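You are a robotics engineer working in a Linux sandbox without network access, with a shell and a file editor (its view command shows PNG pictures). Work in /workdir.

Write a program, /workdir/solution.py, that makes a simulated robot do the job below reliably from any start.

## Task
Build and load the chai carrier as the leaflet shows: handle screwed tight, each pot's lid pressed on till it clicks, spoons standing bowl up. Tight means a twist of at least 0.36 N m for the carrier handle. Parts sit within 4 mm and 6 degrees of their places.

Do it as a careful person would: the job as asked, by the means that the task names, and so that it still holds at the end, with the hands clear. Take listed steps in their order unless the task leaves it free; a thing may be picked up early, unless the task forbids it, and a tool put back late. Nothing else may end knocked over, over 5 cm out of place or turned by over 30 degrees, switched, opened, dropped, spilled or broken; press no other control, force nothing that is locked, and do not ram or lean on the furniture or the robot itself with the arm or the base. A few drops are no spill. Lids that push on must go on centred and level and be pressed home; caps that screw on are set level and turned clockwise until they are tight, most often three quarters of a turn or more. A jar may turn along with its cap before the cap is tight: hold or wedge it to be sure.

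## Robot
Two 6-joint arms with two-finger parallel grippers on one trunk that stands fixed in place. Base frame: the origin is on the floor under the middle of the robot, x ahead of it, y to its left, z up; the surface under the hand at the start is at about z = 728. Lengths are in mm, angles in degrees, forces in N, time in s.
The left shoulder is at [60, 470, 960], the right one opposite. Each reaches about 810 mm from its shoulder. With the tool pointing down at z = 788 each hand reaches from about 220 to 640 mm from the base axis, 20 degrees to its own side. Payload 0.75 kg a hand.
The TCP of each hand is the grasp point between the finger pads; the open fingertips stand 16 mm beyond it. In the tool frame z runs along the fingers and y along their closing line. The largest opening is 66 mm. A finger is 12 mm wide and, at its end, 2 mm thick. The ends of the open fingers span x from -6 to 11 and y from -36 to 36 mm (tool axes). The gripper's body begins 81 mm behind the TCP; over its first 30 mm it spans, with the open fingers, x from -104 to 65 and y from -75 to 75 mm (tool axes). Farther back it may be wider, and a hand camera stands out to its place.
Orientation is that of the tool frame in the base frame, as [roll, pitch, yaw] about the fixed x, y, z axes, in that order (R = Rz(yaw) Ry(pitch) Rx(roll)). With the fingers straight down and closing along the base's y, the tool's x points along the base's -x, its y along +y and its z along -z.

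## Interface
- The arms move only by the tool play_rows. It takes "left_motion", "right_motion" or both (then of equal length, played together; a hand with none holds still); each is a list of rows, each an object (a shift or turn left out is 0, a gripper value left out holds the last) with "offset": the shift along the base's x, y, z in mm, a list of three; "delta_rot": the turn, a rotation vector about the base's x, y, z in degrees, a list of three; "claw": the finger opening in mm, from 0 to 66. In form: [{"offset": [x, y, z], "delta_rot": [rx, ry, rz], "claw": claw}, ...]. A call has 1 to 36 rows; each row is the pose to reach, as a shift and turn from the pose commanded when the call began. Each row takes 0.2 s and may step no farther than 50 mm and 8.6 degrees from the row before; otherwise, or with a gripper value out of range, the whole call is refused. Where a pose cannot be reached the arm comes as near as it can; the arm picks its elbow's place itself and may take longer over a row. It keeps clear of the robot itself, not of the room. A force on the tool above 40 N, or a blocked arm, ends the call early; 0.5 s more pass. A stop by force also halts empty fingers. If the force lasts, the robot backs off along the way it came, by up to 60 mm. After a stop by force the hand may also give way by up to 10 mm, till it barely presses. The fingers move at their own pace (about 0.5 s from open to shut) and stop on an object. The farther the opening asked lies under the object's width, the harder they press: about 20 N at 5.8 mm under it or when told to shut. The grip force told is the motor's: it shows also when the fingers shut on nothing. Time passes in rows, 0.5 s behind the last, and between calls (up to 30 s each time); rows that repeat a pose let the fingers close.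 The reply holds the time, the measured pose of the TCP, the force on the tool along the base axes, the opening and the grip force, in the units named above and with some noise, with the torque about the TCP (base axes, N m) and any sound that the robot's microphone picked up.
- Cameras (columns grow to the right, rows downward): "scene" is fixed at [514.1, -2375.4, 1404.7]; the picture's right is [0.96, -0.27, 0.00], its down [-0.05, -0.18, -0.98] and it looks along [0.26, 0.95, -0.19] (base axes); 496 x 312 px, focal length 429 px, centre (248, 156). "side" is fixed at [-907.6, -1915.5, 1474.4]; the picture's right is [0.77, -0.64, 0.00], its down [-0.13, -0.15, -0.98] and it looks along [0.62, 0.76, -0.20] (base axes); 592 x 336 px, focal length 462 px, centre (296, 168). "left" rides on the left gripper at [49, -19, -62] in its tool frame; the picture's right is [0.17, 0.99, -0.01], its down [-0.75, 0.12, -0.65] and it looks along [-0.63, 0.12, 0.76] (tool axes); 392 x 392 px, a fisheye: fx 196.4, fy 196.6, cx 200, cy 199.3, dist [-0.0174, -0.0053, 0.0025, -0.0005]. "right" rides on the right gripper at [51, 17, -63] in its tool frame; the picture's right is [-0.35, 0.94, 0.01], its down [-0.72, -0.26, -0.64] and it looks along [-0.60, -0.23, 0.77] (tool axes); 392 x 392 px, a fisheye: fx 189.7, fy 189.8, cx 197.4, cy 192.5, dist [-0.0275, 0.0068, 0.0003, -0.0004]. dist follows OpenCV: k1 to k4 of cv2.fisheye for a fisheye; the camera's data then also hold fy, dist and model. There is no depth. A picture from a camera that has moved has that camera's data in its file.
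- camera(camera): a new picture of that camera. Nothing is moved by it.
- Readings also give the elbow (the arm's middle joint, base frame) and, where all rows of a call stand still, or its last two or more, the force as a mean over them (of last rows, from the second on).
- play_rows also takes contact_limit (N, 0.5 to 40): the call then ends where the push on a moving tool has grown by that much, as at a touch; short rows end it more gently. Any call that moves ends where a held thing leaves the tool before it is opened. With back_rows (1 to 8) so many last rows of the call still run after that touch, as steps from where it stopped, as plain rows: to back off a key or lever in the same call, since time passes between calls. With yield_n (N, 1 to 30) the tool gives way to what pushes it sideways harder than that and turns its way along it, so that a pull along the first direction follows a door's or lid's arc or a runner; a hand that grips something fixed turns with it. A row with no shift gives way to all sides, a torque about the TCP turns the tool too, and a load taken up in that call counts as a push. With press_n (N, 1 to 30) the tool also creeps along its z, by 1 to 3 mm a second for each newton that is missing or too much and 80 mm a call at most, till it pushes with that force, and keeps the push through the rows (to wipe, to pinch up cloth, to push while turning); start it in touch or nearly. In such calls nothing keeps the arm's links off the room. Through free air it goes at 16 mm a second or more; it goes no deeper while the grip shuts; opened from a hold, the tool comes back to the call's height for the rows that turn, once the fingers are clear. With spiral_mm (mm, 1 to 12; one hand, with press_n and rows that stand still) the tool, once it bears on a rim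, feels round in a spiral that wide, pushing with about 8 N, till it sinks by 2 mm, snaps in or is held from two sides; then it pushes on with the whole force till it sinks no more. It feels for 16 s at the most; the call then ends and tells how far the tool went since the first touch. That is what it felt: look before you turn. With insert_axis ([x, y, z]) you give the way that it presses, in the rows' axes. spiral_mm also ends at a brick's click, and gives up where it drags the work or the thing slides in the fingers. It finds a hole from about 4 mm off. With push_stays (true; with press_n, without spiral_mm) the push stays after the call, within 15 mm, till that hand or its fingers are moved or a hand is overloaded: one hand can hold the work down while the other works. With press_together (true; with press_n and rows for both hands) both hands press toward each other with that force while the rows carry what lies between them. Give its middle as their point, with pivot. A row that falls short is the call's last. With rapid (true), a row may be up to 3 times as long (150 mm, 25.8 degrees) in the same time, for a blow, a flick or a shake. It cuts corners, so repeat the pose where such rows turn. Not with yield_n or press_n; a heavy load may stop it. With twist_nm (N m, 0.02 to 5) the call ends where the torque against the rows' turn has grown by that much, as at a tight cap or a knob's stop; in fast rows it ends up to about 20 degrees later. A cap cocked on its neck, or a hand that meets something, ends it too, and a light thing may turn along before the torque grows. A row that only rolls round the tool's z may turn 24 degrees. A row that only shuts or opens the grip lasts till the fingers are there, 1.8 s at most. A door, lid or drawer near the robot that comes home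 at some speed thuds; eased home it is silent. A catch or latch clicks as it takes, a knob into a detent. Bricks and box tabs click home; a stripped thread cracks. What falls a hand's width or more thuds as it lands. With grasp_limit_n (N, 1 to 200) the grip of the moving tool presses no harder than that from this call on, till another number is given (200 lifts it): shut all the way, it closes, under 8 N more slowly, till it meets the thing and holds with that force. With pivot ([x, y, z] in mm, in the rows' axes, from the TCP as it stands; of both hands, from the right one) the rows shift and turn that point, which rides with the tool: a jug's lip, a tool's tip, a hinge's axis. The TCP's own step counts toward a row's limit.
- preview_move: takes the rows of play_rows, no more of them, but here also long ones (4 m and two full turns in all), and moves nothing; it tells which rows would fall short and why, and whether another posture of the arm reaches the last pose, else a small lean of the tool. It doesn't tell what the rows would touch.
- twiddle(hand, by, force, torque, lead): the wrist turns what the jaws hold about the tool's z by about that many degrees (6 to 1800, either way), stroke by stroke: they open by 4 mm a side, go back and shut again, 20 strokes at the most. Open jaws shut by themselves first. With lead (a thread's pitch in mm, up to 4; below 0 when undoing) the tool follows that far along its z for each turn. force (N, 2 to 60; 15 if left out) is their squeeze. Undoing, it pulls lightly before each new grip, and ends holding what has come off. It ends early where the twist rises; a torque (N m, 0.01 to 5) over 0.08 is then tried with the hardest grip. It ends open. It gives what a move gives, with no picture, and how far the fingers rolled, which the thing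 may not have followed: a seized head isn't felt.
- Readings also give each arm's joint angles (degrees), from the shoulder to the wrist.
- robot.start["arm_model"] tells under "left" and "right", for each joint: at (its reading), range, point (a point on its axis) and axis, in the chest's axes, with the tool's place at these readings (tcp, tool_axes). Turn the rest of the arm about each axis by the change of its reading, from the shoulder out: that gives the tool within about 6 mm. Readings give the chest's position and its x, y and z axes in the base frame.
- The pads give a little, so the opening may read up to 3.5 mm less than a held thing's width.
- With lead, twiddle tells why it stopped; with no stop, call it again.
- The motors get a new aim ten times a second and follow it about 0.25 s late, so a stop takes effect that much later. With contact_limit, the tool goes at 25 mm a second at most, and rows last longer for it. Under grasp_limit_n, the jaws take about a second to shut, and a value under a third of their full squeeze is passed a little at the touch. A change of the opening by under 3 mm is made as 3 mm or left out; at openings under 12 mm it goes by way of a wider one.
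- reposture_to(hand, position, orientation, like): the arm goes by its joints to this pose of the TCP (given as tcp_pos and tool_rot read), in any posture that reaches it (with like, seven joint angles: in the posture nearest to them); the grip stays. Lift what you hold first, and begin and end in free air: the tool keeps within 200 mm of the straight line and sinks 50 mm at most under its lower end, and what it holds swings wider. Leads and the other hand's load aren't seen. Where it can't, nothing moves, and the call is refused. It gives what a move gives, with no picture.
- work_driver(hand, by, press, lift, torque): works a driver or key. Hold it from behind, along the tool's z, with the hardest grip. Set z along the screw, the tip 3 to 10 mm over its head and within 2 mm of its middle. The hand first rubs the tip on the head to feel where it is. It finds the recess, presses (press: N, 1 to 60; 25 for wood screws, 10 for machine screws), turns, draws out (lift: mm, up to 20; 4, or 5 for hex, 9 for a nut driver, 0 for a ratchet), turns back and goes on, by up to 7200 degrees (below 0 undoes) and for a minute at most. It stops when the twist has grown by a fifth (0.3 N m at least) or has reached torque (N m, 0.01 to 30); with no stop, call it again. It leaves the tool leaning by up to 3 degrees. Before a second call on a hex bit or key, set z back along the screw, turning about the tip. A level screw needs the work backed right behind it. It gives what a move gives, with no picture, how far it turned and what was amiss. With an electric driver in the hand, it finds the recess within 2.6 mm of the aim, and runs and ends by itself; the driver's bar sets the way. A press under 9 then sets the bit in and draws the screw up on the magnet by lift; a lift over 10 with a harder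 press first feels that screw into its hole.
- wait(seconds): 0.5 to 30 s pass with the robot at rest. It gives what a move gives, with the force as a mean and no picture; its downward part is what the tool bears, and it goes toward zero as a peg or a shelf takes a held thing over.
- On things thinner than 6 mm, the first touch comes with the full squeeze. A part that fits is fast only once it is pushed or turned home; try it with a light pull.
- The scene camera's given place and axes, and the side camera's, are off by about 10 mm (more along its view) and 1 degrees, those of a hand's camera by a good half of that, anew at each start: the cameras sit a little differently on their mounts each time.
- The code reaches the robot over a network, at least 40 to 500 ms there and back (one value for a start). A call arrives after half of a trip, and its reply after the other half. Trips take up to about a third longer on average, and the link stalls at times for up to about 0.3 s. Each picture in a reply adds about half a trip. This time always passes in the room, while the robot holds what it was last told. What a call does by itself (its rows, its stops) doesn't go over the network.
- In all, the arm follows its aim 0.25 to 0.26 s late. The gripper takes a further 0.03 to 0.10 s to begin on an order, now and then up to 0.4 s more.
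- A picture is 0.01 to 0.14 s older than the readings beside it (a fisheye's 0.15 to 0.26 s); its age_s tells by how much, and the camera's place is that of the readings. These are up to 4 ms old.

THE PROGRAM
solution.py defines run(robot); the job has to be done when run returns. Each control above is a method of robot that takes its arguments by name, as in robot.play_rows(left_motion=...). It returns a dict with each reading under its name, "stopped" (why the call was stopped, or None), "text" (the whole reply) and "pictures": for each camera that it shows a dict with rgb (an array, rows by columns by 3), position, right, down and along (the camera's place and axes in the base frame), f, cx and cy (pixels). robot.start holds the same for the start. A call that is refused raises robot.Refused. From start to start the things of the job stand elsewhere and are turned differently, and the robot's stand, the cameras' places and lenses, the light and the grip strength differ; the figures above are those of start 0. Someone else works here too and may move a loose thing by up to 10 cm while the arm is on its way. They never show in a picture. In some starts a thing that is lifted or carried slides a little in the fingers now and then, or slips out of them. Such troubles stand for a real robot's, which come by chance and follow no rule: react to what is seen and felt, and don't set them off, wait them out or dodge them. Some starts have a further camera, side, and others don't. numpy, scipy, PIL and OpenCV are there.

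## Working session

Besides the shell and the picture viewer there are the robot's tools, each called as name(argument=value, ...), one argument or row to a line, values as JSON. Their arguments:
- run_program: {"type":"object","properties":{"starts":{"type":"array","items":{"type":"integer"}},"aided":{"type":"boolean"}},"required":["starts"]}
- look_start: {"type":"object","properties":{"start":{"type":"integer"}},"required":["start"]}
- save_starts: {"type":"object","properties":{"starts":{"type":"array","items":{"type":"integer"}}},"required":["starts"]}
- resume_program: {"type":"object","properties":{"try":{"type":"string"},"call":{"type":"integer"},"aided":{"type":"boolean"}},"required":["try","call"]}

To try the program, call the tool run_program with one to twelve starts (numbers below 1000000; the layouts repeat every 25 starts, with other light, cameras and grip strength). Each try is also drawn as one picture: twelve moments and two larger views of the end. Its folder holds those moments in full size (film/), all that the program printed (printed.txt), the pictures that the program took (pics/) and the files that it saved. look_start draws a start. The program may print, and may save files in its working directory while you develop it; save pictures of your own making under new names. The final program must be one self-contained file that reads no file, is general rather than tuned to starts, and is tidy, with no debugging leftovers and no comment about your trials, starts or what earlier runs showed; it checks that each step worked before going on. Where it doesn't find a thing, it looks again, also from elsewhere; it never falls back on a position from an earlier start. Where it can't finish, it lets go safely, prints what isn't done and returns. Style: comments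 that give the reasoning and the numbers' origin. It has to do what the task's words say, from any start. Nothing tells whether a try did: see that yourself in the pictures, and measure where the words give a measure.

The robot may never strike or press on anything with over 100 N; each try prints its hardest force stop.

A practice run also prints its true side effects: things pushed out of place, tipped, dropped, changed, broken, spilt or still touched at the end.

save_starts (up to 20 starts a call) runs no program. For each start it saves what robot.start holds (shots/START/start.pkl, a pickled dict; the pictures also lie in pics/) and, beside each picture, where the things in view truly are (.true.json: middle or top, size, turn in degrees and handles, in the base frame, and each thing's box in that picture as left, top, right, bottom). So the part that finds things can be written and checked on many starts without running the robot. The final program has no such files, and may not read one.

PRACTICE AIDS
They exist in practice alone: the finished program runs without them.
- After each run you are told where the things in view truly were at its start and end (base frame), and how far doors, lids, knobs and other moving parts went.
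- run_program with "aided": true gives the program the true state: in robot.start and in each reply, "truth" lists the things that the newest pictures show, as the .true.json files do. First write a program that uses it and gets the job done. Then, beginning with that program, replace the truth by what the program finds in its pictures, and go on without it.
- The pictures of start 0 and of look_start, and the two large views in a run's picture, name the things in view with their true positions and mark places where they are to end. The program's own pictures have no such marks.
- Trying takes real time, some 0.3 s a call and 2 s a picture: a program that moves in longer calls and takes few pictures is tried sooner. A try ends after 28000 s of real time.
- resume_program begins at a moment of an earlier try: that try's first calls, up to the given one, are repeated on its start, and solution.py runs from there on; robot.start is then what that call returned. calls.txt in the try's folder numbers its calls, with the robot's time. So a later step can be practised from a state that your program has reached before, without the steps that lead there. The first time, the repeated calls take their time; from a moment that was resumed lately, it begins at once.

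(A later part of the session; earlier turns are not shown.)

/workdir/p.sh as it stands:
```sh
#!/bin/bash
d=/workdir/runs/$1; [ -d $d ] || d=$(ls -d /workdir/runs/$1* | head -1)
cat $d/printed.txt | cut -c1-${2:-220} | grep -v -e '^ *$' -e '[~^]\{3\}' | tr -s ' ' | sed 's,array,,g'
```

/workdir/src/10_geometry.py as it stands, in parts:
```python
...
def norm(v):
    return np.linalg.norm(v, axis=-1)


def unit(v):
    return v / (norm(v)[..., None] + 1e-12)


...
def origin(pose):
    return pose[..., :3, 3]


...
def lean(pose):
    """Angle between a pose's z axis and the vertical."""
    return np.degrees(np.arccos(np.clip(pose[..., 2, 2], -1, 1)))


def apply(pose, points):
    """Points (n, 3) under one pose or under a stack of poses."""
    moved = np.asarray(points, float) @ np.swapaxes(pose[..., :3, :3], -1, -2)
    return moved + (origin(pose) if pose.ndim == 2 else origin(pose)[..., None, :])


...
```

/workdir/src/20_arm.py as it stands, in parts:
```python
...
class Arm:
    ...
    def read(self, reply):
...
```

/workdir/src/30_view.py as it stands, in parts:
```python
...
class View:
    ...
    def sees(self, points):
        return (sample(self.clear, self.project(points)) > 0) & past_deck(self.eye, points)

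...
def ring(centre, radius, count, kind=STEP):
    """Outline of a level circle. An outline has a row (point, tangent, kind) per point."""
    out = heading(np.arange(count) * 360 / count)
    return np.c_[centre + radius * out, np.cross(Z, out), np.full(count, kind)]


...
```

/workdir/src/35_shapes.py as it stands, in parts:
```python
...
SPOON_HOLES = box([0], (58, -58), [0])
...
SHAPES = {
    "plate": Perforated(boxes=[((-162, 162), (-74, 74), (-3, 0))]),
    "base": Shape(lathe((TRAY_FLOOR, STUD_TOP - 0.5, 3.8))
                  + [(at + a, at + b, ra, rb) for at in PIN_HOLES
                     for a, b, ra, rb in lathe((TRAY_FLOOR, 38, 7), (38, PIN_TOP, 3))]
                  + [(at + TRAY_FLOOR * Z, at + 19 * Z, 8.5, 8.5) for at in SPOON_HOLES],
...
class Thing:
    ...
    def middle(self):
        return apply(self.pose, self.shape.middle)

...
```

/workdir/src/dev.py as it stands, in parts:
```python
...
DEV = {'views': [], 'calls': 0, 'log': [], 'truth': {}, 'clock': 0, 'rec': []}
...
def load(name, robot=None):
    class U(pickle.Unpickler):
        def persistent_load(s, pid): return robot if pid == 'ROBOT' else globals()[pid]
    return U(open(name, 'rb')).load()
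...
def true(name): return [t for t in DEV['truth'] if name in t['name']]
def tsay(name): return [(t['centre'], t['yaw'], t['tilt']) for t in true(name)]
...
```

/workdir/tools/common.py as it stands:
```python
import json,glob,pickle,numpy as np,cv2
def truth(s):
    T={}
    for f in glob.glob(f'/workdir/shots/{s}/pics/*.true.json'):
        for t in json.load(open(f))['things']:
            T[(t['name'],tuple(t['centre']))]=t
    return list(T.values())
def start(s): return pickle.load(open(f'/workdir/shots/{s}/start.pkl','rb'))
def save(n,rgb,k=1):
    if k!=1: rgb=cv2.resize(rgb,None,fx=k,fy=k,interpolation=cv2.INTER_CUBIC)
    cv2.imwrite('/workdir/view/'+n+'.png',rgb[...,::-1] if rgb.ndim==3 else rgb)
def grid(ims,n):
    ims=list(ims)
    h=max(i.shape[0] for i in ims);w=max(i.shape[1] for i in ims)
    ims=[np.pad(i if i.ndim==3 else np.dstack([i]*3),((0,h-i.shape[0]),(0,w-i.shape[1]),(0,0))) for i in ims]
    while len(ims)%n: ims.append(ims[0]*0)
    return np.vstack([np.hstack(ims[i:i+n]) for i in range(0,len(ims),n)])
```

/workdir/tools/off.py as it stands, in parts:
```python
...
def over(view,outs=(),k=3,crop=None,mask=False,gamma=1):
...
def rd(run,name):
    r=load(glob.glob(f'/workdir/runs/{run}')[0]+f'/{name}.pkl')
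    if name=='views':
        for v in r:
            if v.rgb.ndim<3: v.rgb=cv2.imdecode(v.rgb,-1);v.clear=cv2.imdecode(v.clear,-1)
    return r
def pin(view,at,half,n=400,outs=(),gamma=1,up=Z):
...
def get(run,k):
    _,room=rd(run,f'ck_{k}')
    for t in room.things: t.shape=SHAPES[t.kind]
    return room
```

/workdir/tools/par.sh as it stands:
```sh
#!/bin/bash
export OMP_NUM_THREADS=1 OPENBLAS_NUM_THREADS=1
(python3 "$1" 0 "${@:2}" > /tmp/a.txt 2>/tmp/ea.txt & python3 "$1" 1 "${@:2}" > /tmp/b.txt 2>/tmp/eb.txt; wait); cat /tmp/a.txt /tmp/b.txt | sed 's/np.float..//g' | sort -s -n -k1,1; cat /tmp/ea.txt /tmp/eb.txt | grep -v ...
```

```bash
cd /workdir/tools && cat > x.py <<'E'
from off import *
run='068_start235'
R=rd(run,'rec');V=rd(run,'views')
ims=[]
for vi in (126,129,132):
    v=V[vi]
    h=[r for r in R if r[0]=='hold' and r[3][0]==vi][0][3][2]
    c=[r for r in R if r[0]=='carrier' and r[3][0]==vi][0][3][2]
    hole=apply(c,SPOON_HOLES);hole=hole[norm(hole-origin(h)).argmin()]
    DEV['truth']=v.truth
    print(vi,origin(h),hole,lean(h),v.eye,[(t['centre'],t['tilt'],t['foot_top_z']) for t in true('spoon') if t['name'].endswith('spoon')],apply(h,SHAPES['spoon'].middle),tsay('ring plate'),origin(c))
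    ims+= [over(v,k=1),pin(v,(origin(h)+hole)/2,40,392),pin(v,(origin(h)+hole)/2,40,392,[apply(h,ring(0*Z,3,12)[:,:3]),ring(hole,4.5,12)])]
save('a',grid(ims,3))
print(true('spoon'))
E
python3 x.py
```

```text
126 [415.49 100.38 796.33] [415.35 100.52 767.08] 0.40665449526461606 [487.93 169.78 891.4 ] [([420.0, 104.0, 859.0], 2, [799.0, 919.0]), ([403.0, -206.0, 793.0], 2, [732.0, 853.0])] [415.15 100.12 856.33] [([361.0, 93.0, 767.0], 101.0, 0)] [358.36  89.76 767.08]
129 [415.74 100.44 797.92] [415.25 100.51 767.17] 0.47427272693738903 [489.04 169.59 892.34] [([420.0, 104.0, 861.0], 2, [800.0, 921.0]), ([403.0, -206.0, 793.0], 2, [732.0, 853.0])] [415.35 100.74 857.91] [([361.0, 93.0, 767.0], 101.0, 0)] [358.25  89.81 767.17]
132 [416.55 101.47 798.35] [415.1 100.6 767.3] 0.4368788317381994 [488.99 170.58 890.79] [([420.0, 104.0, 862.0], 4, [801.0, 923.0]), ([403.0, -206.0, 793.0], 2, [732.0, 853.0])] [416.37 101.05 858.34] [([361.0, 93.0, 767.0], 101.0, 0)] [358.11  89.84 767.3 ]
[{'name': 'stirring spoon', 'centre': [420.0, 104.0, 862.0], 'size': [24.0, 8.0, 120.0], 'yaw': -178.0, 'tilt': 4, 'foot_top_z': [801.0, 923.0]}, {'name': 'stirring spoon', 'centre': [403.0, -206.0, 793.0], 'size': [24.0, 8.0, 120.0], 'yaw': -5.0, 'tilt': 2, 'foot_top_z': [732.0, 853.0]}]
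```

View /workdir/view/a.png

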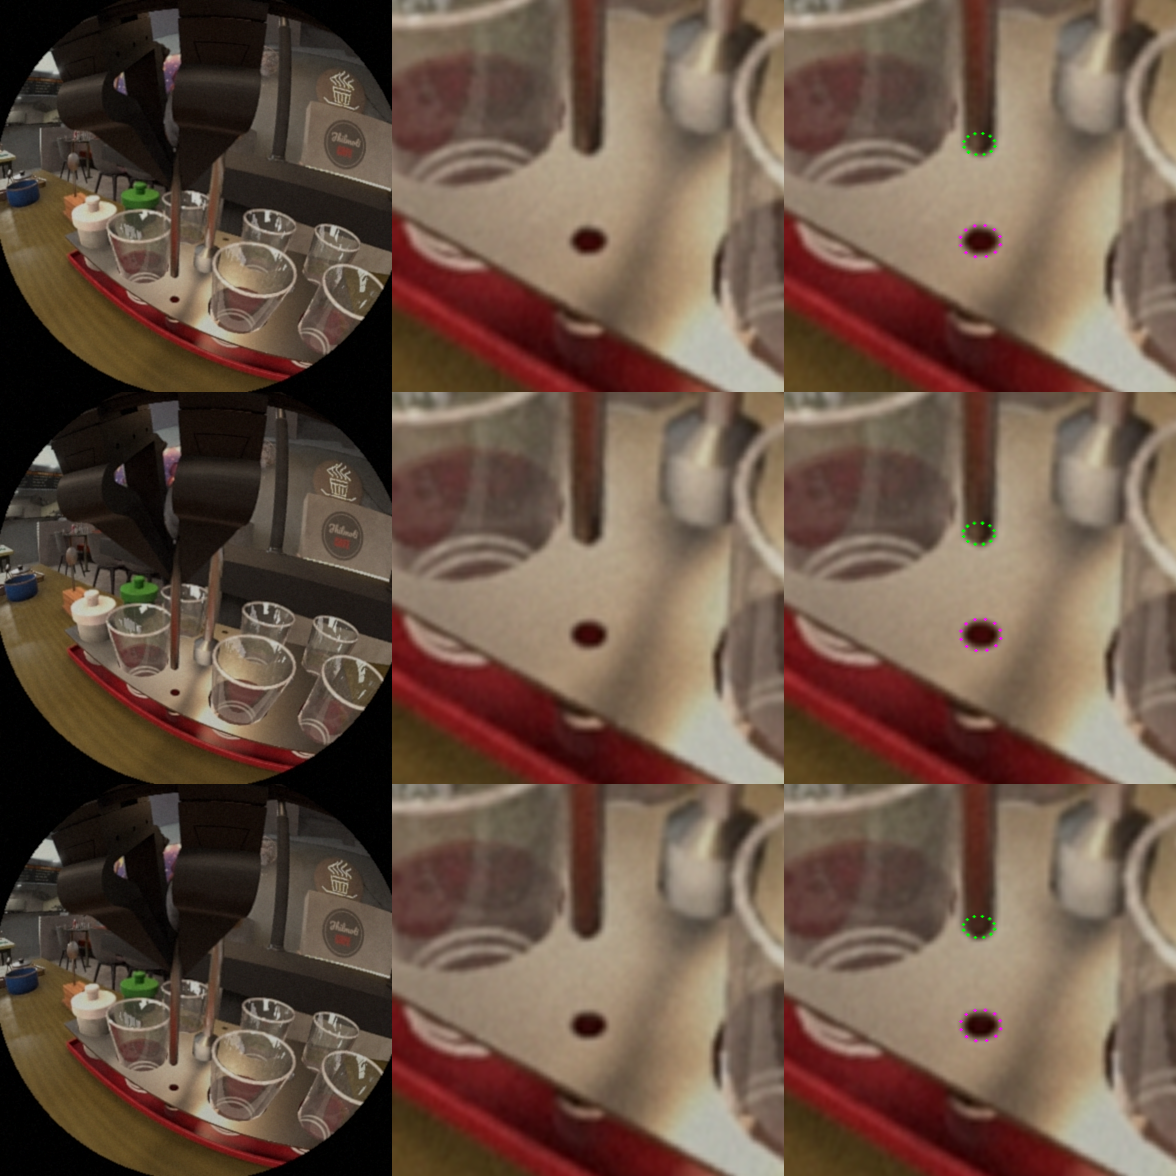

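```bash
cd /workdir && for d in runs/05[012]_* runs/064_* runs/067_* runs/068_*; do r=$(basename $d); ./p.sh $r | sed -n '/CHECKPOINT 15 /,/CHECKPOINT 17 /p' | awk -v r=$r '/PLAN spoon/{if(n)printf "%d\n", n; n=0} / down /{n++} END{if(n)printf "%d\n", n}' ; done | sort -n | uniq -c
cd tools; cat > x.py <<'E'
from off import *
import re
runs=sorted(os.path.basename(d) for p in ('052_*','064_*','067_*','068_*') for d in glob.glob('/workdir/runs/'+p))[int(sys.argv[1])::2]
for run in runs:
    txt=open(f'/workdir/runs/{run}/printed.txt').read()
    if 'CHECKPOINT 15' not in txt: continue
    R=rd(run,'rec');V=load(f'/workdir/runs/{run}/views.pkl')
    txt=txt.split('CHECKPOINT 15')[1].split('CHECKPOINT 17')[0]
    for m in re.finditer(r'\[(\d+)/(\d+)\] over \[(.*?)\]\s+\[\d+/\d+\] enter None \[(.*?)\] \[(.*?)\]\s+\[\d+/\d+\] down (\w+)',txt):
        vi=int(m[2])-1;ov,off,F=[np.array(m[k].split(),float) for k in (3,4,5)]
        h=[r for r in R if r[0]=='hold' and r[3][0]==vi];c=[r for r in R if r[0]=='carrier' and r[3][0]==vi]
        if not h or not c: continue
        h=h[0][3][2];c=c[0][3][2];v=V[vi];DEV['truth']=v.truth
        s=[t for t in true('spoon') if t['name'].endswith('spoon') and norm(np.subtract(t['centre'],apply(h,60*Z)))<20];p=true('ring plate')
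        if not s or not p: continue
        s=s[0];p=p[0]
        dz=(s['centre'][2]+s['foot_top_z'][0]+s['foot_top_z'][1])/3-60-(p['centre'][2]+sum(p['foot_top_z']))/3-1.5-(origin(h)-origin(c))[2]
        ray=unit(v.eye-origin(h));a=unit(ray*[1,1,0]);b=np.cross(Z,a)
        dm=np.subtract(s['centre'],p['centre'])-(apply(h,60*Z)-origin(c))
        print(run[:3]+run[9:].zfill(3),vi,m[6][0],'dz %.1f offz %.1f Fz %.0f elev %.0f'%(dz,off[2],F[2],np.degrees(np.arcsin(ray[2]))),'over %.1f %.1f'%(ov@a,ov@b),'off %.1f %.1f'%(off@a,off@b),'mid %.1f %.1f'%(dm@a,dm@b),'tilt',s['tilt'],round(lean(h),1))
E
./par.sh x.py > /tmp/sp.txt; wc -l /tmp/sp.txt; grep ' F ' /tmp/sp.txt
```

```text
    100 1
     14 2
      6 3
      3 4
      2 5
      2 8
122 /tmp/sp.txt
052204 131 F dz 0.8 offz -0.8 Fz 9 elev 63 over 0.2 -0.4 off -0.2 -1.8 mid 1.2 0.5 tilt 1 0.3
052205 143 F dz -0.3 offz -1.5 Fz 12 elev 60 over 0.4 -0.4 off -4.8 -2.1 mid 0.3 0.4 tilt 1 0.2
052205 145 F dz 1.0 offz -1.7 Fz 8 elev 55 over -0.4 0.0 off -1.4 -0.2 mid -0.3 0.8 tilt 1 3.2
052209 138 F dz -0.0 offz 0.3 Fz 10 elev 59 over 0.3 0.5 off -0.5 1.5 mid -0.2 -0.6 tilt 3 1.1
052210 128 F dz 0.3 offz -0.8 Fz 8 elev 62 over 0.1 0.5 off -4.2 0.4 mid 1.6 -0.8 tilt 1 2.7
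052223 133 F dz 1.1 offz -1.5 Fz 11 elev 62 over 0.6 0.1 off -0.9 -2.1 mid 1.0 1.0 tilt 1 0.2
052223 134 F dz 1.1 offz -1.8 Fz 11 elev 63 over 1.1 1.2 off 0.9 0.6 mid 0.4 0.9 tilt 3 1.2
064213 131 F dz 0.6 offz -0.4 Fz 14 elev 65 over 0.5 -0.2 off 0.9 -1.9 mid 1.0 -1.0 tilt 2 1.3
064216 135 F dz 1.0 offz -1.2 Fz 10 elev 51 over 0.4 -0.4 off -0.8 -0.9 mid -0.5 -1.2 tilt 1 0.7
064216 136 F dz 0.9 offz -0.8 Fz 9 elev 52 over 0.0 -0.4 off -0.7 -1.3 mid -0.9 -1.5 tilt 3 1.3
064216 137 F dz 1.6 offz -1.3 Fz 9 elev 52 over 0.2 -0.5 off -0.9 -2.4 mid -1.5 -0.7 tilt 2 0.7
064914 129 F dz 0.7 offz -1.0 Fz 9 elev 47 over -0.2 0.9 off -0.0 -2.8 mid 1.8 -0.7 tilt 1 0.4
064914 134 F dz -0.6 offz -0.3 Fz 11 elev 64 over 0.1 0.2 off -3.1 0.5 mid 1.8 0.6 tilt 0 0.2
067221 128 F dz 1.2 offz -1.1 Fz 16 elev 67 over 1.2 -0.3 off -0.2 -0.8 mid -0.6 -0.9 tilt 2 0.7
067221 129 F dz 1.3 offz -1.7 Fz 13 elev 66 over -0.4 -0.1 off -0.9 -0.5 mid -0.9 -1.3 tilt 3 0.7
067222 125 F dz 1.4 offz -1.0 Fz 9 elev 62 over 0.8 -0.0 off -0.3 -1.4 mid 0.5 0.4 tilt 2 0.2
067222 126 F dz 1.6 offz -1.4 Fz 10 elev 63 over 0.2 -0.3 off -0.7 -0.9 mid -0.6 0.3 tilt 4 1.2
067223 129 F dz 0.7 offz -1.6 Fz 10 elev 61 over -1.5 -1.5 off -1.2 -0.4 mid -0.6 -1.1 tilt 2 1.3
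067223 130 F dz 0.9 offz -1.4 Fz 14 elev 61 over 0.2 1.8 off -1.1 2.5 mid 0.2 -0.7 tilt 2 0.4
067223 131 F dz 1.1 offz -1.6 Fz 8 elev 61 over -0.1 -0.5 off 0.4 1.3 mid -0.6 -0.6 tilt 3 0.2
067223 132 F dz 1.1 offz -1.7 Fz 10 elev 61 over 0.7 -0.3 off 0.7 1.4 mid 0.5 -1.1 tilt 3 1.0
067223 133 F dz 1.2 offz -1.6 Fz 14 elev 63 over -0.1 0.6 off -0.9 1.6 mid 0.3 0.3 tilt 5 2.4
067223 134 F dz 1.5 offz -2.1 Fz 13 elev 60 over 0.3 -0.3 off -0.2 1.8 mid 0.2 0.3 tilt 3 0.5
067223 135 F dz 1.6 offz -2.1 Fz 10 elev 61 over -0.0 0.3 off 0.9 0.4 mid 0.3 0.4 tilt 4 0.8
067223 136 F dz 1.7 offz -2.2 Fz 2 elev 60 over 0.1 -0.5 off 1.4 1.4 mid 0.3 0.4 tilt 3 0.1
067223 149 F dz 1.9 offz -2.2 Fz 10 elev 61 over 0.3 -1.0 off -0.5 -2.1 mid 2.2 -0.0 tilt 1 0.5
067223 150 F dz 2.3 offz -2.4 Fz 10 elev 62 over 0.4 -0.4 off -0.4 -2.0 mid 1.7 0.0 tilt 2 1.0
067230 129 F dz -15.1 offz 11.5 Fz 23 elev 66 over -3.3 -1.0 off -2.4 -2.2 mid -2.3 0.7 tilt 3 0.3
068232 137 F dz 0.5 offz -1.2 Fz 11 elev 56 over 0.6 -0.8 off 0.2 -2.0 mid 1.5 -1.1 tilt 0 0.3
068232 138 F dz 0.7 offz -0.8 Fz 10 elev 56 over 0.5 0.1 off -0.8 -1.9 mid 1.9 -1.3 tilt 1 0.2
068233 126 F dz 0.9 offz -0.9 Fz 16 elev 67 over 0.3 -0.2 off 0.3 -2.3 mid 1.3 1.0 tilt 1 0.7
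068235 125 F dz 2.0 offz -1.7 Fz 7 elev 43 over -1.0 1.8 off -0.4 -1.8 mid 1.8 -1.0 tilt 2 0.1
068235 126 F dz 1.6 offz -1.3 Fz 10 elev 43 over 0.4 -0.7 off 0.9 -1.7 mid 2.0 -1.1 tilt 2 0.4
068235 127 F dz 1.8 offz -1.7 Fz 7 elev 43 over 0.4 -0.3 off -0.1 -0.3 mid 2.2 -1.0 tilt 2 0.2
068235 128 F dz 1.3 offz -1.2 Fz 9 elev 43 over -0.0 0.6 off -1.0 -0.9 mid 1.5 -0.9 tilt 2 0.5
068235 129 F dz 1.7 offz -1.4 Fz 8 elev 43 over -0.0 1.0 off 0.8 -1.6 mid 1.4 -1.3 tilt 2 0.5
068235 130 F dz 2.2 offz -2.3 Fz 11 elev 43 over -0.1 0.4 off -3.2 -1.9 mid 1.2 -1.0 tilt 2 0.5
068235 131 F dz 2.5 offz -2.3 Fz 8 elev 44 over 0.1 0.6 off 0.1 0.1 mid 0.6 -0.6 tilt 6 1.9
068235 132 F dz 2.8 offz -2.5 Fz 7 elev 43 over 0.4 0.2 off -0.8 -0.0 mid 0.4 -0.7 tilt 4 0.4
```

```bash
cd /workdir && cat src/55_survey.py src/45_find.py
```

```text
# --------------------------------------------------------------------------------------
# Keeping track of the things.
# --------------------------------------------------------------------------------------
# What the job needs, the easiest to tell first, since each rules out its spot for the rest.
STOCK = {"plate": 1, "base": 1, "glass": 6, "block": 1, "green lid": 1, "white lid": 1,
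         "green pot": 1, "white pot": 1, "handle": 1, "sleeve": 1, "spoon": 2}
CROSSWISE = np.arange(-135, -45, 1.2)  # the turns of what is laid out along the table
# Spots that each arm looks at on its side: ahead of the plate's rest and to the side of it,
# the least tilt of the hand, and how far it swings round from its straight way there.
SURVEY = [(170, 70, 25, 0), (300, 200, 25, -35), (350, 250, 30, 0), (320, 280, 25, 35), (300, 370, 20, 0),
          (150, 370, 10, 0), (160, 240, 15, 0), (10, 230, 5, 0), (0, 360, 5, 0)]


def survey(room, swing=0):
    """Pictures of the whole working area."""
    views = []
    for arm, sign in ((room.arms[-1], -1), (room.arms[0], 1)):
        for ahead, aside, tilt, more in SURVEY:
            views += room.look_at(arm, room.on_table([ahead], [aside * sign])[0], swing + more * sign, tilt)
    return views


def region(room, ahead=(-200, 520), aside=(-620, 500)):
    """A grid that covers a part of the table, or all of it."""
    corners = room.on_table(ahead, aside)
    return level_grid(*np.c_[corners.min(0), corners.max(0)][:2])


def map_clutter(room, views):
    """What has no part in the job: two leaflets at the back, and to the right two bowls,
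    beyond which stands a tiffin frame some 230 mm tall."""
    def around(kind, ahead, aside, count, yaws=None):
        sides = ConvexHull(room.on_table(ahead, aside)[:, :2]).equations
        found = [Thing(kind, pose) for score, pose in
                 guesses(kind, RESTS[kind][0], views, region(room, ahead, aside), room.table, 30, yaws) if score > 0.15]
        return [thing for thing in found if np.all(sides @ np.r_[thing.middle[:2], 1] < 0)][:count]

    bowls = around("bowl", (-50, 480), (-720, -340), 2)
    room.things += bowls + around("leaflet", (310, 520), (-250, 250), 1, room.facing + CROSSWISE) \
        + around("leaflet", (180, 600), (-850, -450), 1, room.facing + CROSSWISE)
    beyond = apply(turn(2, room.facing), box((-60, 0, 60), [-130], (0, 60, 120, 180)))
    room.fixtures += [spheres(bowl.middle + beyond, 45) for bowl in bowls]


def take_stock(room, views, grid, ways=1):
    """Search the views for whatever is missing. Gives the names that stay missing."""
    for name, count in room.wanted.items():
        lack = count - len(room.all(name))
        if lack and name == "spoon" and room.all("block"):
            room.things += standing_spoons(room.one("block"), views, room.table, room.resting(), lack)
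            lack = (count - len(room.all(name))) * (ways > 1)
        if lack:
            room.things += search(name, views, grid, room.table, room.resting(), ways + (name == "handle"), lack,
                                  room.facing + CROSSWISE if name in ("plate", "base", "block", "rest") else None)
    return [name for name, count in room.wanted.items() if len(room.all(name)) < count]


def prepare(room):
    """Calibrate the arms and find the things, from other sides too if some are hidden."""
    room.things, room.fixtures = [], [DECK]
    plate, views = calibrate(room)
    room.things.append(Thing("plate", plate))
    lengthwise = room.things + search("base", views, patch(room.centre, 400), room.table, room.things)
    room.facing = np.mean([wrap(bearing(axis_of(thing.pose, 1)), 180) for thing in lengthwise])
    views = survey(room)
    map_clutter(room, views)
    for swing in (35, -35, None):
        missing = take_stock(room, views, region(room))
        note('missing', missing, stock_errors(room))  #DEV
        if not missing or swing is None:
            break
        views += survey(room, swing)
    room.homes = {"base": level(room.one("base").pose, room.table)}
    room.ground = ConvexHull(np.vstack([apply(thing.pose, thing.shape.corners)[:, :2]
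                                        for thing in room.things if thing.name in STOCK])).equations
    room.floor = room.table


def level(pose, height):
    """The pose set level at a height."""
    return shift([*origin(pose)[:2], height]) @ turn(2, bearing(axis_of(pose, 0)))


def move_carrier(room, pose):
    room.one("base").pose = pose
    for thing in room.things:
        if thing.seat is not None:
            thing.pose = pose @ thing.seat


def locate_carrier(room, views, spot=0 * Z):
    """Measure the carrier anew, by the ring plate once that is on. Whatever calibration has
    left over is taken up so that the given spot of the carrier comes out right."""
    base, part = room.one("base"), room.top_of_carrier()
    seat = np.eye(4) if part is base else part.seat
    best, screens = None, [thing for thing in room.things if thing is not part]
    for y, x, yaw in zip(*combos((0, -9, 9), (0, -9, 9), (0, -5, 5))):
        guess = level(base.pose, room.table) @ shift([x, y, 0]) @ turn(2, yaw)
        fit = Fit(part.shape.outline, guess @ seat, views, (8, 8, 2, 0.4, 0.4, 3), (8, 6, 4, 3, 2, 2),
                  screens, guess @ shift(spot))
        if best is None or fit.share > best.share + 0.05:
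            best = fit
        if best.share > 0.62:
            break
    pose = best.pose @ inv(seat) @ shift(spot)
    note('carrier', best.share, best.count, untwist(inv(level(base.pose, room.table) @ shift(spot)) @ pose))  #DEV
    unmoved = norm(origin(pose) - apply(base.pose, spot)) < 2.5  # a glimpse is enough to tell that
    seen = best.share > 0.52 and best.count > (14 if unmoved and best.share > 0.7 else 35 if best.share > 0.8 else 50)
    if seen:
        move_carrier(room, level(pose, origin(pose)[2]) @ shift(-spot))
    return seen


def find_carrier(room, arm=None):
    """Look at the carrier, and search round about if it has been moved."""
    base = room.one("base")
    views = look_round(room, base.middle, (0,), arm)
    if views and not locate_carrier(room, views):
        name, rise = ("base", 0) if room.top_of_carrier() is base else ("plate", PLATE_SEAT - PLATE_REST)
        views += look_round(room, base.middle, (-35, 35), arm)
        for found in search(name, views, patch(base.middle, 320), room.table + rise, [], yaws=room.facing + CROSSWISE):
            move_carrier(room, level(found.pose, room.table))


def look_round(room, spot, swings=(-35, 0, 35), arm=None):
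    spot = np.r_[spot[:2], room.table + 20]
    return [view for swing in swings for view in room.look_at(arm or room.nearest_arm(spot), spot, swing, 20)]


def find_mouth(room, pot):
    """A toppled pot has the same outline either way round: look at its ends, as far as the arms get."""
    views = [view for arm in room.arms for end in pot.pose @ POT_ENDS for view in room.look_at(
        arm, pot.middle, np.clip(wrap(bearing(-axis_of(end)) - arm.outward(pot.middle)), -60, 60), 30, 150)]
    found = refit(pot, views, room.resting())
    if found.merit > 1:
        pot.pose = found.pose
    top, bottom = (hollow(end, views) for end in pot.pose @ POT_ENDS)
    note('MOUTH', len(views), found.merit, top, bottom, axis_of(pot.pose))  #DEV
    if bottom > top:
        pot.pose = pot.pose @ POT_ENDS[1] @ inv(POT_ENDS[0])


def look_again(room, everywhere):
    """After trouble: find anew the thing that was being handled, near its last spot or else
    anywhere, standing or lying. Till then the hands keep above all that may have moved."""
    def review(things, grid, least):
        merits = {}
        for thing in things:
            near = [view for view in best_views(thing, views) if norm(view.eye - thing.middle) < 450]
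            found = refit_widely(thing, near, room.resting())
            if found.in_view > 0.4 or found.merit > 1 or thing is room.in_work:  # what is out of sight is not missed
                thing.pose, merits[thing] = found.pose, found.merit
        sure = [thing for thing in room.things if merits.get(thing, least) >= least]
        room.things = list(sure)
        take_stock(room, views, grid, 2)
        for thing, merit in merits.items():  # a faint sight of it counts unless a clearer one turns up
            like = room.all(thing.name)
            if 1 < merit < least and not any(other.takes_up(thing.middle, 15) for other in like):
                weaker = [other for other in like if other not in [*sure, *merits] and other.merit < merit + 0.1]
                if len(like) < room.wanted[thing.name]:
                    room.things.append(thing)
                elif weaker:
                    room.things[room.things.index(weaker[-1])] = thing

    thing, views = room.in_work, []
    loose = [other for other in room.resting() if other.name in room.wanted and other not in room.carrier()]
    room.floor = room.table + 110
    try:
        find_carrier(room)
        if thing in loose:
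            views += look_round(room, thing.middle)
            review(room.all("block") + room.loose("spoon") if thing.kind == "spoon" else [thing],
                   patch(thing.middle, 130 + thing.shape.size), 1.4)
        if everywhere or any(len(room.all(name)) < count for name, count in room.wanted.items()):
            views += survey(room, 25 * (-1)**len(room.failed))
            review([other for other in loose if other in room.things], region(room), 1)
        for pot in [other for other in room.things if other.kind == "pot" and other.toppled]:
            find_mouth(room, pot)
        note('looked again', stock_errors(room))  #DEV
    finally:
        room.floor = room.table


# --------------------------------------------------------------------------------------
# Finding things. Seen from anywhere, a level rim falls on the same spot of a plane at its
# own height; so the edges of all views are laid on that plane and searched for the rim.
# --------------------------------------------------------------------------------------
# The ways a thing can rest: its pose on the table, the height of the rim or contour that is
# searched for, and the turn after which it looks the same. The first is the usual way.
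ON_SIDE = turn(0, 90)
RESTS = {
    "plate": [(shift(height * Z), height, 180) for height in (PLATE_REST, PIN_TOP)],
    "base": [(np.eye(4), 10, 180)],
    "sleeve": [(np.eye(4), 34, 0), (shift(11 * Z) @ ON_SIDE, 11, 180)],
    "handle": [(shift(13 * Z) @ turn(0, 91), 11, 360), (shift(3 * Z), BAR_HEIGHT + 3, 180)],
    "glass": [(np.eye(4), 85, 0), (shift(21 * Z) @ turn(0, 85), 25, 360)],
    "pot": [(np.eye(4), 70, 0), (shift(25 * Z) @ ON_SIDE, 25, 360)],
    "lid": [(np.eye(4), 11, 0)],
    "spoon": [(shift(3 * Z) @ ON_SIDE, 3, 360)],
    "rest": [(np.eye(4), 16, 180)],
    "block": [(np.eye(4), 36, 360)],
    "bowl": [(np.eye(4), 51, 0)],
    "leaflet": [(LEANING, 2, 360)],
}
# How far a resting thing may be off: along x, y and z of the room, then about them.
STANDING, LYING = (8, 8, 0.7, 0.1, 0.1, 8), (8, 8, 3, 3, 3, 8)


def laid_flat(views, grid, height):
    """The views' edge field and their darkness against the surroundings, on a level plane.
    Near and steep views count most."""
    total, weights = 0.0, 0.03
    for view in views:
        tone, clear = view.tone_at(grid + height * Z)
        way = view.eye - grid - height * Z
        weight = np.float32(clear * way[..., 2] / 200 * (200 / norm(way))**4)[..., None]
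        stretch = np.maximum(1, norm(way)**1.5 / np.abs(way[..., 2])**0.5 / view.focal[0] / CELL)
        light = tone.max(2) * clear
        dark = blur(light, 9) / (blur(clear, 9) + 1e-3) - blur(light, 2) / (blur(clear, 2) + 1e-3)
        total, weights = total + np.dstack([edge_field(tone, clear, 0.7, 0.03 / stretch), dark]) * weight, weights + weight
    return total / weights


def match(field, outline):
    """How much of a level outline lies on edges along it, with its origin at each cell."""
    half = int(np.abs(outline[:, :2]).max() / CELL) + 4
    angle = 2 * np.radians(bearing(outline[:, 3:6]) + 90)
    span = np.arange(-half, half + 1)[:, None]
    rows, columns = (np.exp(-(span - outline[:, k] / CELL)**2) for k in (0, 1))
    return sum(cv2.filter2D(field[..., k], -1, np.float32(rows * wave(angle) @ columns.T), borderType=cv2.BORDER_CONSTANT)
               for k, wave in enumerate((np.cos, np.sin))) / (np.pi * len(outline))


def peaks(score, count):
    """The cells of the highest local maxima."""
    found = map(tuple, np.argwhere((score == ndimage.maximum_filter(score, 15)) & (score > 0.05)))
    return sorted(found, key=lambda at: -score[at])[:count]


def guesses(kind, rest, views, grid, table, count, yaws=None):
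    """The likeliest poses of a thing that rests in a given way, each with its score."""
    pose, height, period = rest
    shape, field = SHAPES[kind], laid_flat(views, grid, table + height)
    pose = shift(-apply(pose, shape.middle) * [1, 1, 0]) @ pose
    outline = placed(pose, shape.outline(apply(inv(pose), [1, 1, 1e4])))
    outline = outline[np.abs(outline[:, 2] - height) < 8]
    if yaws is None:
        yaws = np.arange(0, period + 0.1, 220 / norm(outline[:, :2]).max())  # steps of 4 mm
    best, turned = np.full(grid.shape[:2], -1.0), np.zeros(grid.shape[:2])
    for yaw in yaws:
        score = match(field, placed(turn(2, yaw), outline))
        turned, best = np.where(score > best, yaw, turned), np.maximum(score, best)
    if kind == "sleeve":  # small and black: its darkness tells more than its rim
        best = best / 2 + ndimage.maximum_filter(laid_flat(views, grid, table + height / 2)[..., 2], 3)
    return [(best[at], shift(grid[at] + table * Z) @ turn(2, turned[at]) @ pose) for at in peaks(best, count)]


def best_views(thing, views, count=4):
    """The nearest views that have most of a thing in them."""
    points = thing.spheres()[:, :3]
    worth = [view.sees(points).mean()**2 / norm(view.eye - thing.middle) for view in views]
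    return [views[i] for i in np.argsort(worth)[::-1][:count] if worth[i] > 0]


def colour_fits(thing, views):
    """Whether the thing has the colour of its name. Against the camera's mean tone, green
    parts have 0.2 more green than red and blue; the sleeve is 0.25 darker, its bore 0.8."""
    def tone_of(local):
        points = apply(thing.pose, np.vstack(local))
        tones = [sample(v.tone, v.project(points))[v.sees(points)] - v.arm.grey for v in views]
        return np.median(np.vstack(tones + [np.zeros(3)]), 0)

    tone = tone_of([piece.mean(0) + 0.7 * (piece - piece.mean(0)) for piece in thing.shape.pieces])
    green = tone @ [-0.5, 1, -0.5] > 0.12
    if thing.kind == "sleeve":  # its top may shine
        return not green and (tone.mean() < -0.15 or tone_of([34 * Z, 33 * Z, 32 * Z]).mean() < -0.6)
    return {"green": green, "white": not green and tone.mean() > -0.2}.get(thing.name.split()[0], True)


# The share of its outline that a thing shows at the least; wrong spots mostly show half that.
LEAST_SHARE = {"glass": 0.4, "pot": 0.36, "sleeve": 0.5, "handle": 0.45, "rest": 0.4}


def refit(thing, views, screens=(), slack=None, about=None, reaches=(6, 4, 3, 2)):
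    """Move a copy of a thing onto the edges nearby. Its merit is over 1 if it is there."""
    found = copy.copy(thing)
    found.merit = found.in_view = 0
    views = best_views(thing, views)
    if views:
        usual = STANDING if lean(thing.pose) < 1 and thing.kind not in ("handle", "spoon") else LYING
        fit = Fit(thing.shape.outline, thing.pose, views, slack or usual, reaches,
                  [screen for screen in screens if screen is not thing],
                  shift(thing.middle if about is None else about))
        found.pose, found.in_view = fit.pose, fit.in_view
        if colour_fits(found, views):  # a glimpse of a small part proves little
            found.merit = fit.share * min(1, fit.in_view / 0.4) / LEAST_SHARE.get(thing.kind, 0.5)
    return found


def refit_widely(thing, views, screens):
    """The same from several starts, since a thin outline may catch on the wrong edge."""
    starts = list(shift(4 * heading(np.arange(0, 360, 72))) @ thing.pose)
    screens = [screen for screen in screens if screen is not thing]
    return max((refit(Thing(thing.name, pose), views, screens) for pose in [thing.pose] + starts),
               key=lambda found: found.merit)


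def search(name, views, grid, table, others, ways=1, count=1, yaws=None):
    """Up to `count` things of a name, in the first so many ways of resting, that are seen
    on the grid where none of the others stands."""
    def ranked(pairs):
        """What shows in one view only counts less: it may be anything along that line of sight."""
        return sorted(pairs, key=lambda pair: -(pair[0] + 0.5) * pair[1].merit * (3 + len(best_views(pair[1], views, 2))))

    kind, tried, found = name.split()[-1], [], []
    for rest in RESTS[kind][:ways]:
        for score, pose in guesses(kind, rest, views, grid, table, count + 6 + grid.size // 40000, yaws):
            thing = Thing(name, pose)
            if not any(other.takes_up(thing.middle, 4) for other in others):
                tried.append((score, refit(thing, views, others)))
    tried = [(score, refit_widely(thing, views, others)) for score, thing in ranked(tried)[:count + 4]]
    for _, thing in tried:
        if lean(thing.pose) > 45 and kind != "handle":  # toppled, it has two straight sides, as much else has
            thing.merit *= min(1, thing.in_view / 0.8) / 1.4
    tried = ranked(tried)
    record('search', name, [((s + .5) * t.merit, t) for s, t in tried])  #DEV
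    for _, thing in tried:
        if thing.merit > 1 and not any(other.takes_up(thing.middle, 15) for other in found):
            found.append(thing)
    return found[:count]


POT_ENDS = np.array([shift(69.3 * Z), shift(1 * Z) @ turn(0, 180)])


def hollow(end, views):
    """Over 0 if that end of a pot is its mouth. How much darker than its rim it is and how
    uneven add up to 0.1 to 0.35 for the bottom, and to 0.45 to 1 for the mouth."""
    votes = 0.0
    for view in views:
        facing = unit(apply(inv(end), view.eye))[2]
        tone, clear = view.tone_at(apply(end, np.vstack([ring(0, radius, 24)[:, :3] for radius in (23.3, 7, 12, 17)])))
        if facing > 0.15 and clear.all():
            dark, light = np.percentile(tone[24:].mean(1), (12, 90))
            votes += facing * np.clip(np.median(tone[:24].mean(1)) + light - 2 * dark - 0.4, -0.25, 0.25)
            note('hollow', facing, np.median(tone[:24].mean(1)) + light - 2 * dark)  #DEV
    return votes


def stands_out(view, points):
    """How clearly a thin upright rod shows at each point, from 0 to 1, and if it is in view."""
    aside = 5 * unit(np.cross(view.eye - points, Z))
    (left, a), (middle, b), (right, c) = (view.tone_at(points + k * aside) for k in (-1, 0, 1))
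    return np.tanh(np.minimum(norm(middle - left), norm(middle - right)) / 0.2), a * b * c


def stems(views, grid, table):
    """How clearly such a rod stands over each cell, above the spoons' block or the plate."""
    total, weights = 0.0, 0.3
    for view in views:
        for height in table + np.array([47, 58, 69, 80]):
            clearly, seen = stands_out(view, grid + height * Z)
            weight = seen * norm((view.eye - grid)[..., :2]) * 200 / norm(view.eye - grid - height * Z)**2
            total, weights = total + weight * clearly, weights + weight
    return total / weights


def spoon_at(foot, views, screens):
    """The spoon that stands on a spot, turned any way and leaning a little."""
    tries = [refit(Thing("spoon", shift(foot) @ turn(2, yaw)), views, screens,
                   (1.5, 1.5, 0.7, 2.5, 2.5, 20), foot + 15 * Z, (4, 3, 2, 2)) for yaw in range(0, 180, 30)]
    return max(tries, key=lambda spoon: spoon.merit)


def standing_spoons(block, views, table, others, count):
    """Up to `count` spoons: in the block's holes, or else upright somewhere near it."""
    grid = patch(origin(block.pose), 130)
    score = stems(views, grid, table)
    feet = [*apply(block.pose, BLOCK_HOLES)] + [grid[at] + (table + 6) * Z for at in peaks(score, 3)]
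    found = []
    for i, foot in enumerate(feet):
        if not any(norm(foot - other) < 15 for other in feet[:i]) \
                and not any(other.takes_up(foot, 12) for other in others if other is not block):
            spoon = spoon_at(foot, views, others)
            rank = spoon.merit * score[norm((grid - foot)[..., :2]) < 5].max() + 0.1 * (i < 2)
            note('spoon', apply(inv(block.pose), foot), spoon.merit, rank)  #DEV
            found.append((rank, spoon))
    return [spoon for _, spoon in sorted(found, key=lambda pair: -pair[0]) if spoon.merit > 1][:count]
```

```bash
cd /workdir && ./p.sh 068_start235 | sed -n '/CHECKPOINT 15/,$p' | cut -c1-200 | sed -n '119,160p'
```

```text
[932/150] carrier 0.91 308 [-1.5 0.6 0.7 0.1 0.1 -0.1]
[939/153] spoon [-22. 0. 6.] 0.49 0.26
[939/153] spoon [ 99.9 -128.4 7. ] 0.54 0.46
[939/153] spoon [-102.2 19.6 6.8] 0.96 0.68
[974/170] spoon [-22. 0. 6.] 0.54 0.3
[974/170] spoon [-102.2 19.7 7. ] 0.71 0.4
[974/170] looked again []
[974/170] PLAN spoon right True 4.55 51.06 50.0 [-6.1 0. 85.3] [415.5 102.1 740.3]
[979/171] seen spoon 1.48 [ 0.3 0.2 0. -0.3 0.3 -2. ]
[983/171] at [-1. 0.8 0.2 -0.1 -0. -0. ]
[984/171] width 4.4 [-1.1 0.7 0.3 -0.1 -0.1 0. ]
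[986/172] hold spoon 0.98 65 [-0.1 -0.6 -0.1 -0. -0.5 0.9] 4.4
[989/173] hold spoon 0.94 65 [-0. 0.5 0.1 0. 0.1 -0.4] 4.4
[989/173] carrier 0.7 151 [ 0.4 0. 1.1 -0.1 0.1 -0.1]
[994/173] over [0.3 1.1 5.3]
[995/173] enter None [-0. 0.6 -5.4] [4. 2.2 3.2]
[997/173] down True [-0.8 0.4 -0.2] [(([ 1.7, 55.7]), 14.0, 1)]
[1000/174] carrier 0.75 196 [ 0.2 0. 1.7 -0.3 -0. -0.1]
[1000/174] INSPECT spoon 1.03 0.94 0.47 [-0.4 -0.8 -2.3] 2.08 [(([ 3.2, 53.4]), 4.0, 4)]
[1000/174] spoon shows 0.7
[1000/174] CHECKPOINT 16 clock 1596.6
Trouble with the near spoon in its hole: no loose spoon is to be seen.
[1000/174] TROUBLE Trouble at insert>choose
[1006/175] carrier 0.88 306 [-0.5 0.1 0.7 0.1 0.1 0.1]
[1042/192] spoon [-22. 0. 6.] 0.71 0.39
[1042/192] spoon [22. 0. 6.] 0.58 0.3
[1042/192] spoon [-90. -6.5 6.6] 0.57 0.31
[1042/192] looked again []
Trouble with the near spoon in its hole: no loose spoon is to be seen.
[1042/192] TROUBLE Trouble at insert>choose
[1047/193] carrier 0.89 293 [-0. 0.1 1. 0.1 0. 0. ]
[1083/210] spoon [-22. 0. 6.] 0.87 0.49
[1083/210] spoon [22. 0. 6.] 0.7 0.42
[1083/210] spoon [ 41.8 -95.5 5.8] 0.79 0.58
[1083/210] spoon [ 7. -98.2 5.8] 0.54 0.37
[1083/210] spoon [ 21.1 -33.6 5.6] 0.97 0.63
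[1083/210] looked again []
Trouble with the near spoon in its hole: no loose spoon is to be seen.
[1083/210] TROUBLE Trouble at insert>choose
[1088/211] carrier 0.89 279 [ 1.7 0.3 1.2 0.1 -0.1 0.1]
[1124/228] spoon [-22. 0. 6.] 0.58 0.33
[1124/228] spoon [22. 0. 6.] 0.53 0.29
```

```bash
cd /workdir/tools && cat > x.py <<'E'
from off import *
run='068_start235'
R=rd(run,'rec');V=rd(run,'views')
room=get(run,16)
DEV['truth']=V[152].truth
print(true('spoon'),room.table)
for r in R:
    if r[0]=='search' and r[3][0]=='spoon':
        print(r[1],r[2],[(round(s,2),t.middle.round(),round(t.merit,2),round(t.in_view,2)) for s,t in r[3][1]][:5])
P=np.array([441,-163,room.table+3])
vs=sorted([v for v in V[150:192] if v.sees(P)],key=lambda v:norm(v.eye-P))[:8]
print([(v.index,round(norm(v.eye-P))) for v in vs])
save('a',grid([pin(v,P,110,300) for v in vs],4))
E
python3 x.py
```

```text
[{'name': 'stirring spoon', 'centre': [445.0, -160.0, 730.0], 'size': [24.0, 8.0, 120.0], 'yaw': 22.0, 'tilt': 90, 'foot_top_z': [725.0, 736.0]}, {'name': 'stirring spoon', 'centre': [402.0, -206.0, 793.0], 'size': [24.0, 8.0, 120.0], 'yaw': -5.0, 'tilt': 3, 'foot_top_z': [732.0, 853.0]}] 725.6200060669919
939 153 [(np.float64(0.55), array([412., -84., 726.]), np.float64(0.57), np.float64(0.7)), (np.float64(0.47), array([ 425., -145.,  730.]), np.float64(0.49), np.float64(0.37)), (np.float64(0.45), array([ 367., -137.,  728.]), np.float64(0.43), np.float64(0.39)), (np.float64(0.05), array([ 370., -174.,  729.]), np.float64(0.06), np.float64(0.13))]
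974 170 [(np.float64(0.73), array([ 438., -164.,  720.]), np.float64(0.8), np.float64(0.73)), (np.float64(0.72), array([625., 290., 731.]), 0.75, np.float64(0.87)), (np.float64(0.66), array([665., 369., 731.]), 0.67, np.float64(0.95)), (np.float64(0.63), array([732.,   6., 731.]), np.float64(0.68), np.float64(0.42)), (np.float64(0.49), array([ 424., -145.,  729.]), np.float64(0.5), np.float64(0.42))]
1042 192 [(np.float64(0.84), array([ 439., -163.,  727.]), 0.91, np.float64(0.86)), (np.float64(0.7), array([629., 290., 729.]), np.float64(0.74), np.float64(0.78)), (np.float64(0.68), array([731.,   6., 731.]), np.float64(0.73), np.float64(0.44)), (np.float64(0.65), array([664., 370., 732.]), 0.66, np.float64(0.95)), (np.float64(0.63), array([791., -39., 731.]), 0.66, np.float64(0.9))]
1083 210 [(np.float64(0.83), array([ 437., -164.,  730.]), 0.89, np.float64(0.86)), (np.float64(0.88), array([ 248., -271.,  729.]), np.float64(0.96), np.float64(0.73)), (np.float64(0.63), array([728.,   6., 732.]), np.float64(0.68), np.float64(0.48)), (np.float64(0.63), array([170., 515., 727.]), np.float64(0.66), np.float64(0.75)), (np.float64(0.48), array([669., 368., 732.]), np.float64(0.5), np.float64(0.59))]
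1124 228 [(np.float64(0.86), array([ 438., -163.,  727.]), 0.91, np.float64(0.81)), (np.float64(0.75), array([625., 291., 731.]), 0.77, np.float64(0.87)), (np.float64(0.69), array([665., 369., 732.]), 0.69, np.float64(0.95)), (np.float64(0.67), array([736., 389., 727.]), 0.72, np.float64(1.0)), (np.float64(0.67), array([729.,   6., 731.]), np.float64(0.71), np.float64(0.45))]
1165 246 [(np.float64(0.77), array([ 438., -163.,  724.]), 0.83, np.float64(0.85)), (np.float64(0.85), array([ 248., -273.,  729.]), np.float64(0.92), np.float64(0.77)), (np.float64(0.63), array([170., 514., 729.]), np.float64(0.66), np.float64(0.75)), (np.float64(0.6), array([726.,   6., 730.]), np.float64(0.66), np.float64(0.48)), (np.float64(0.59), array([669., 368., 731.]), np.float64(0.6), np.float64(0.66))]
[(171, 182), (170, 200), (158, 258), (180, 261), (181, 292), (159, 292), (182, 298), (160, 298)]
```

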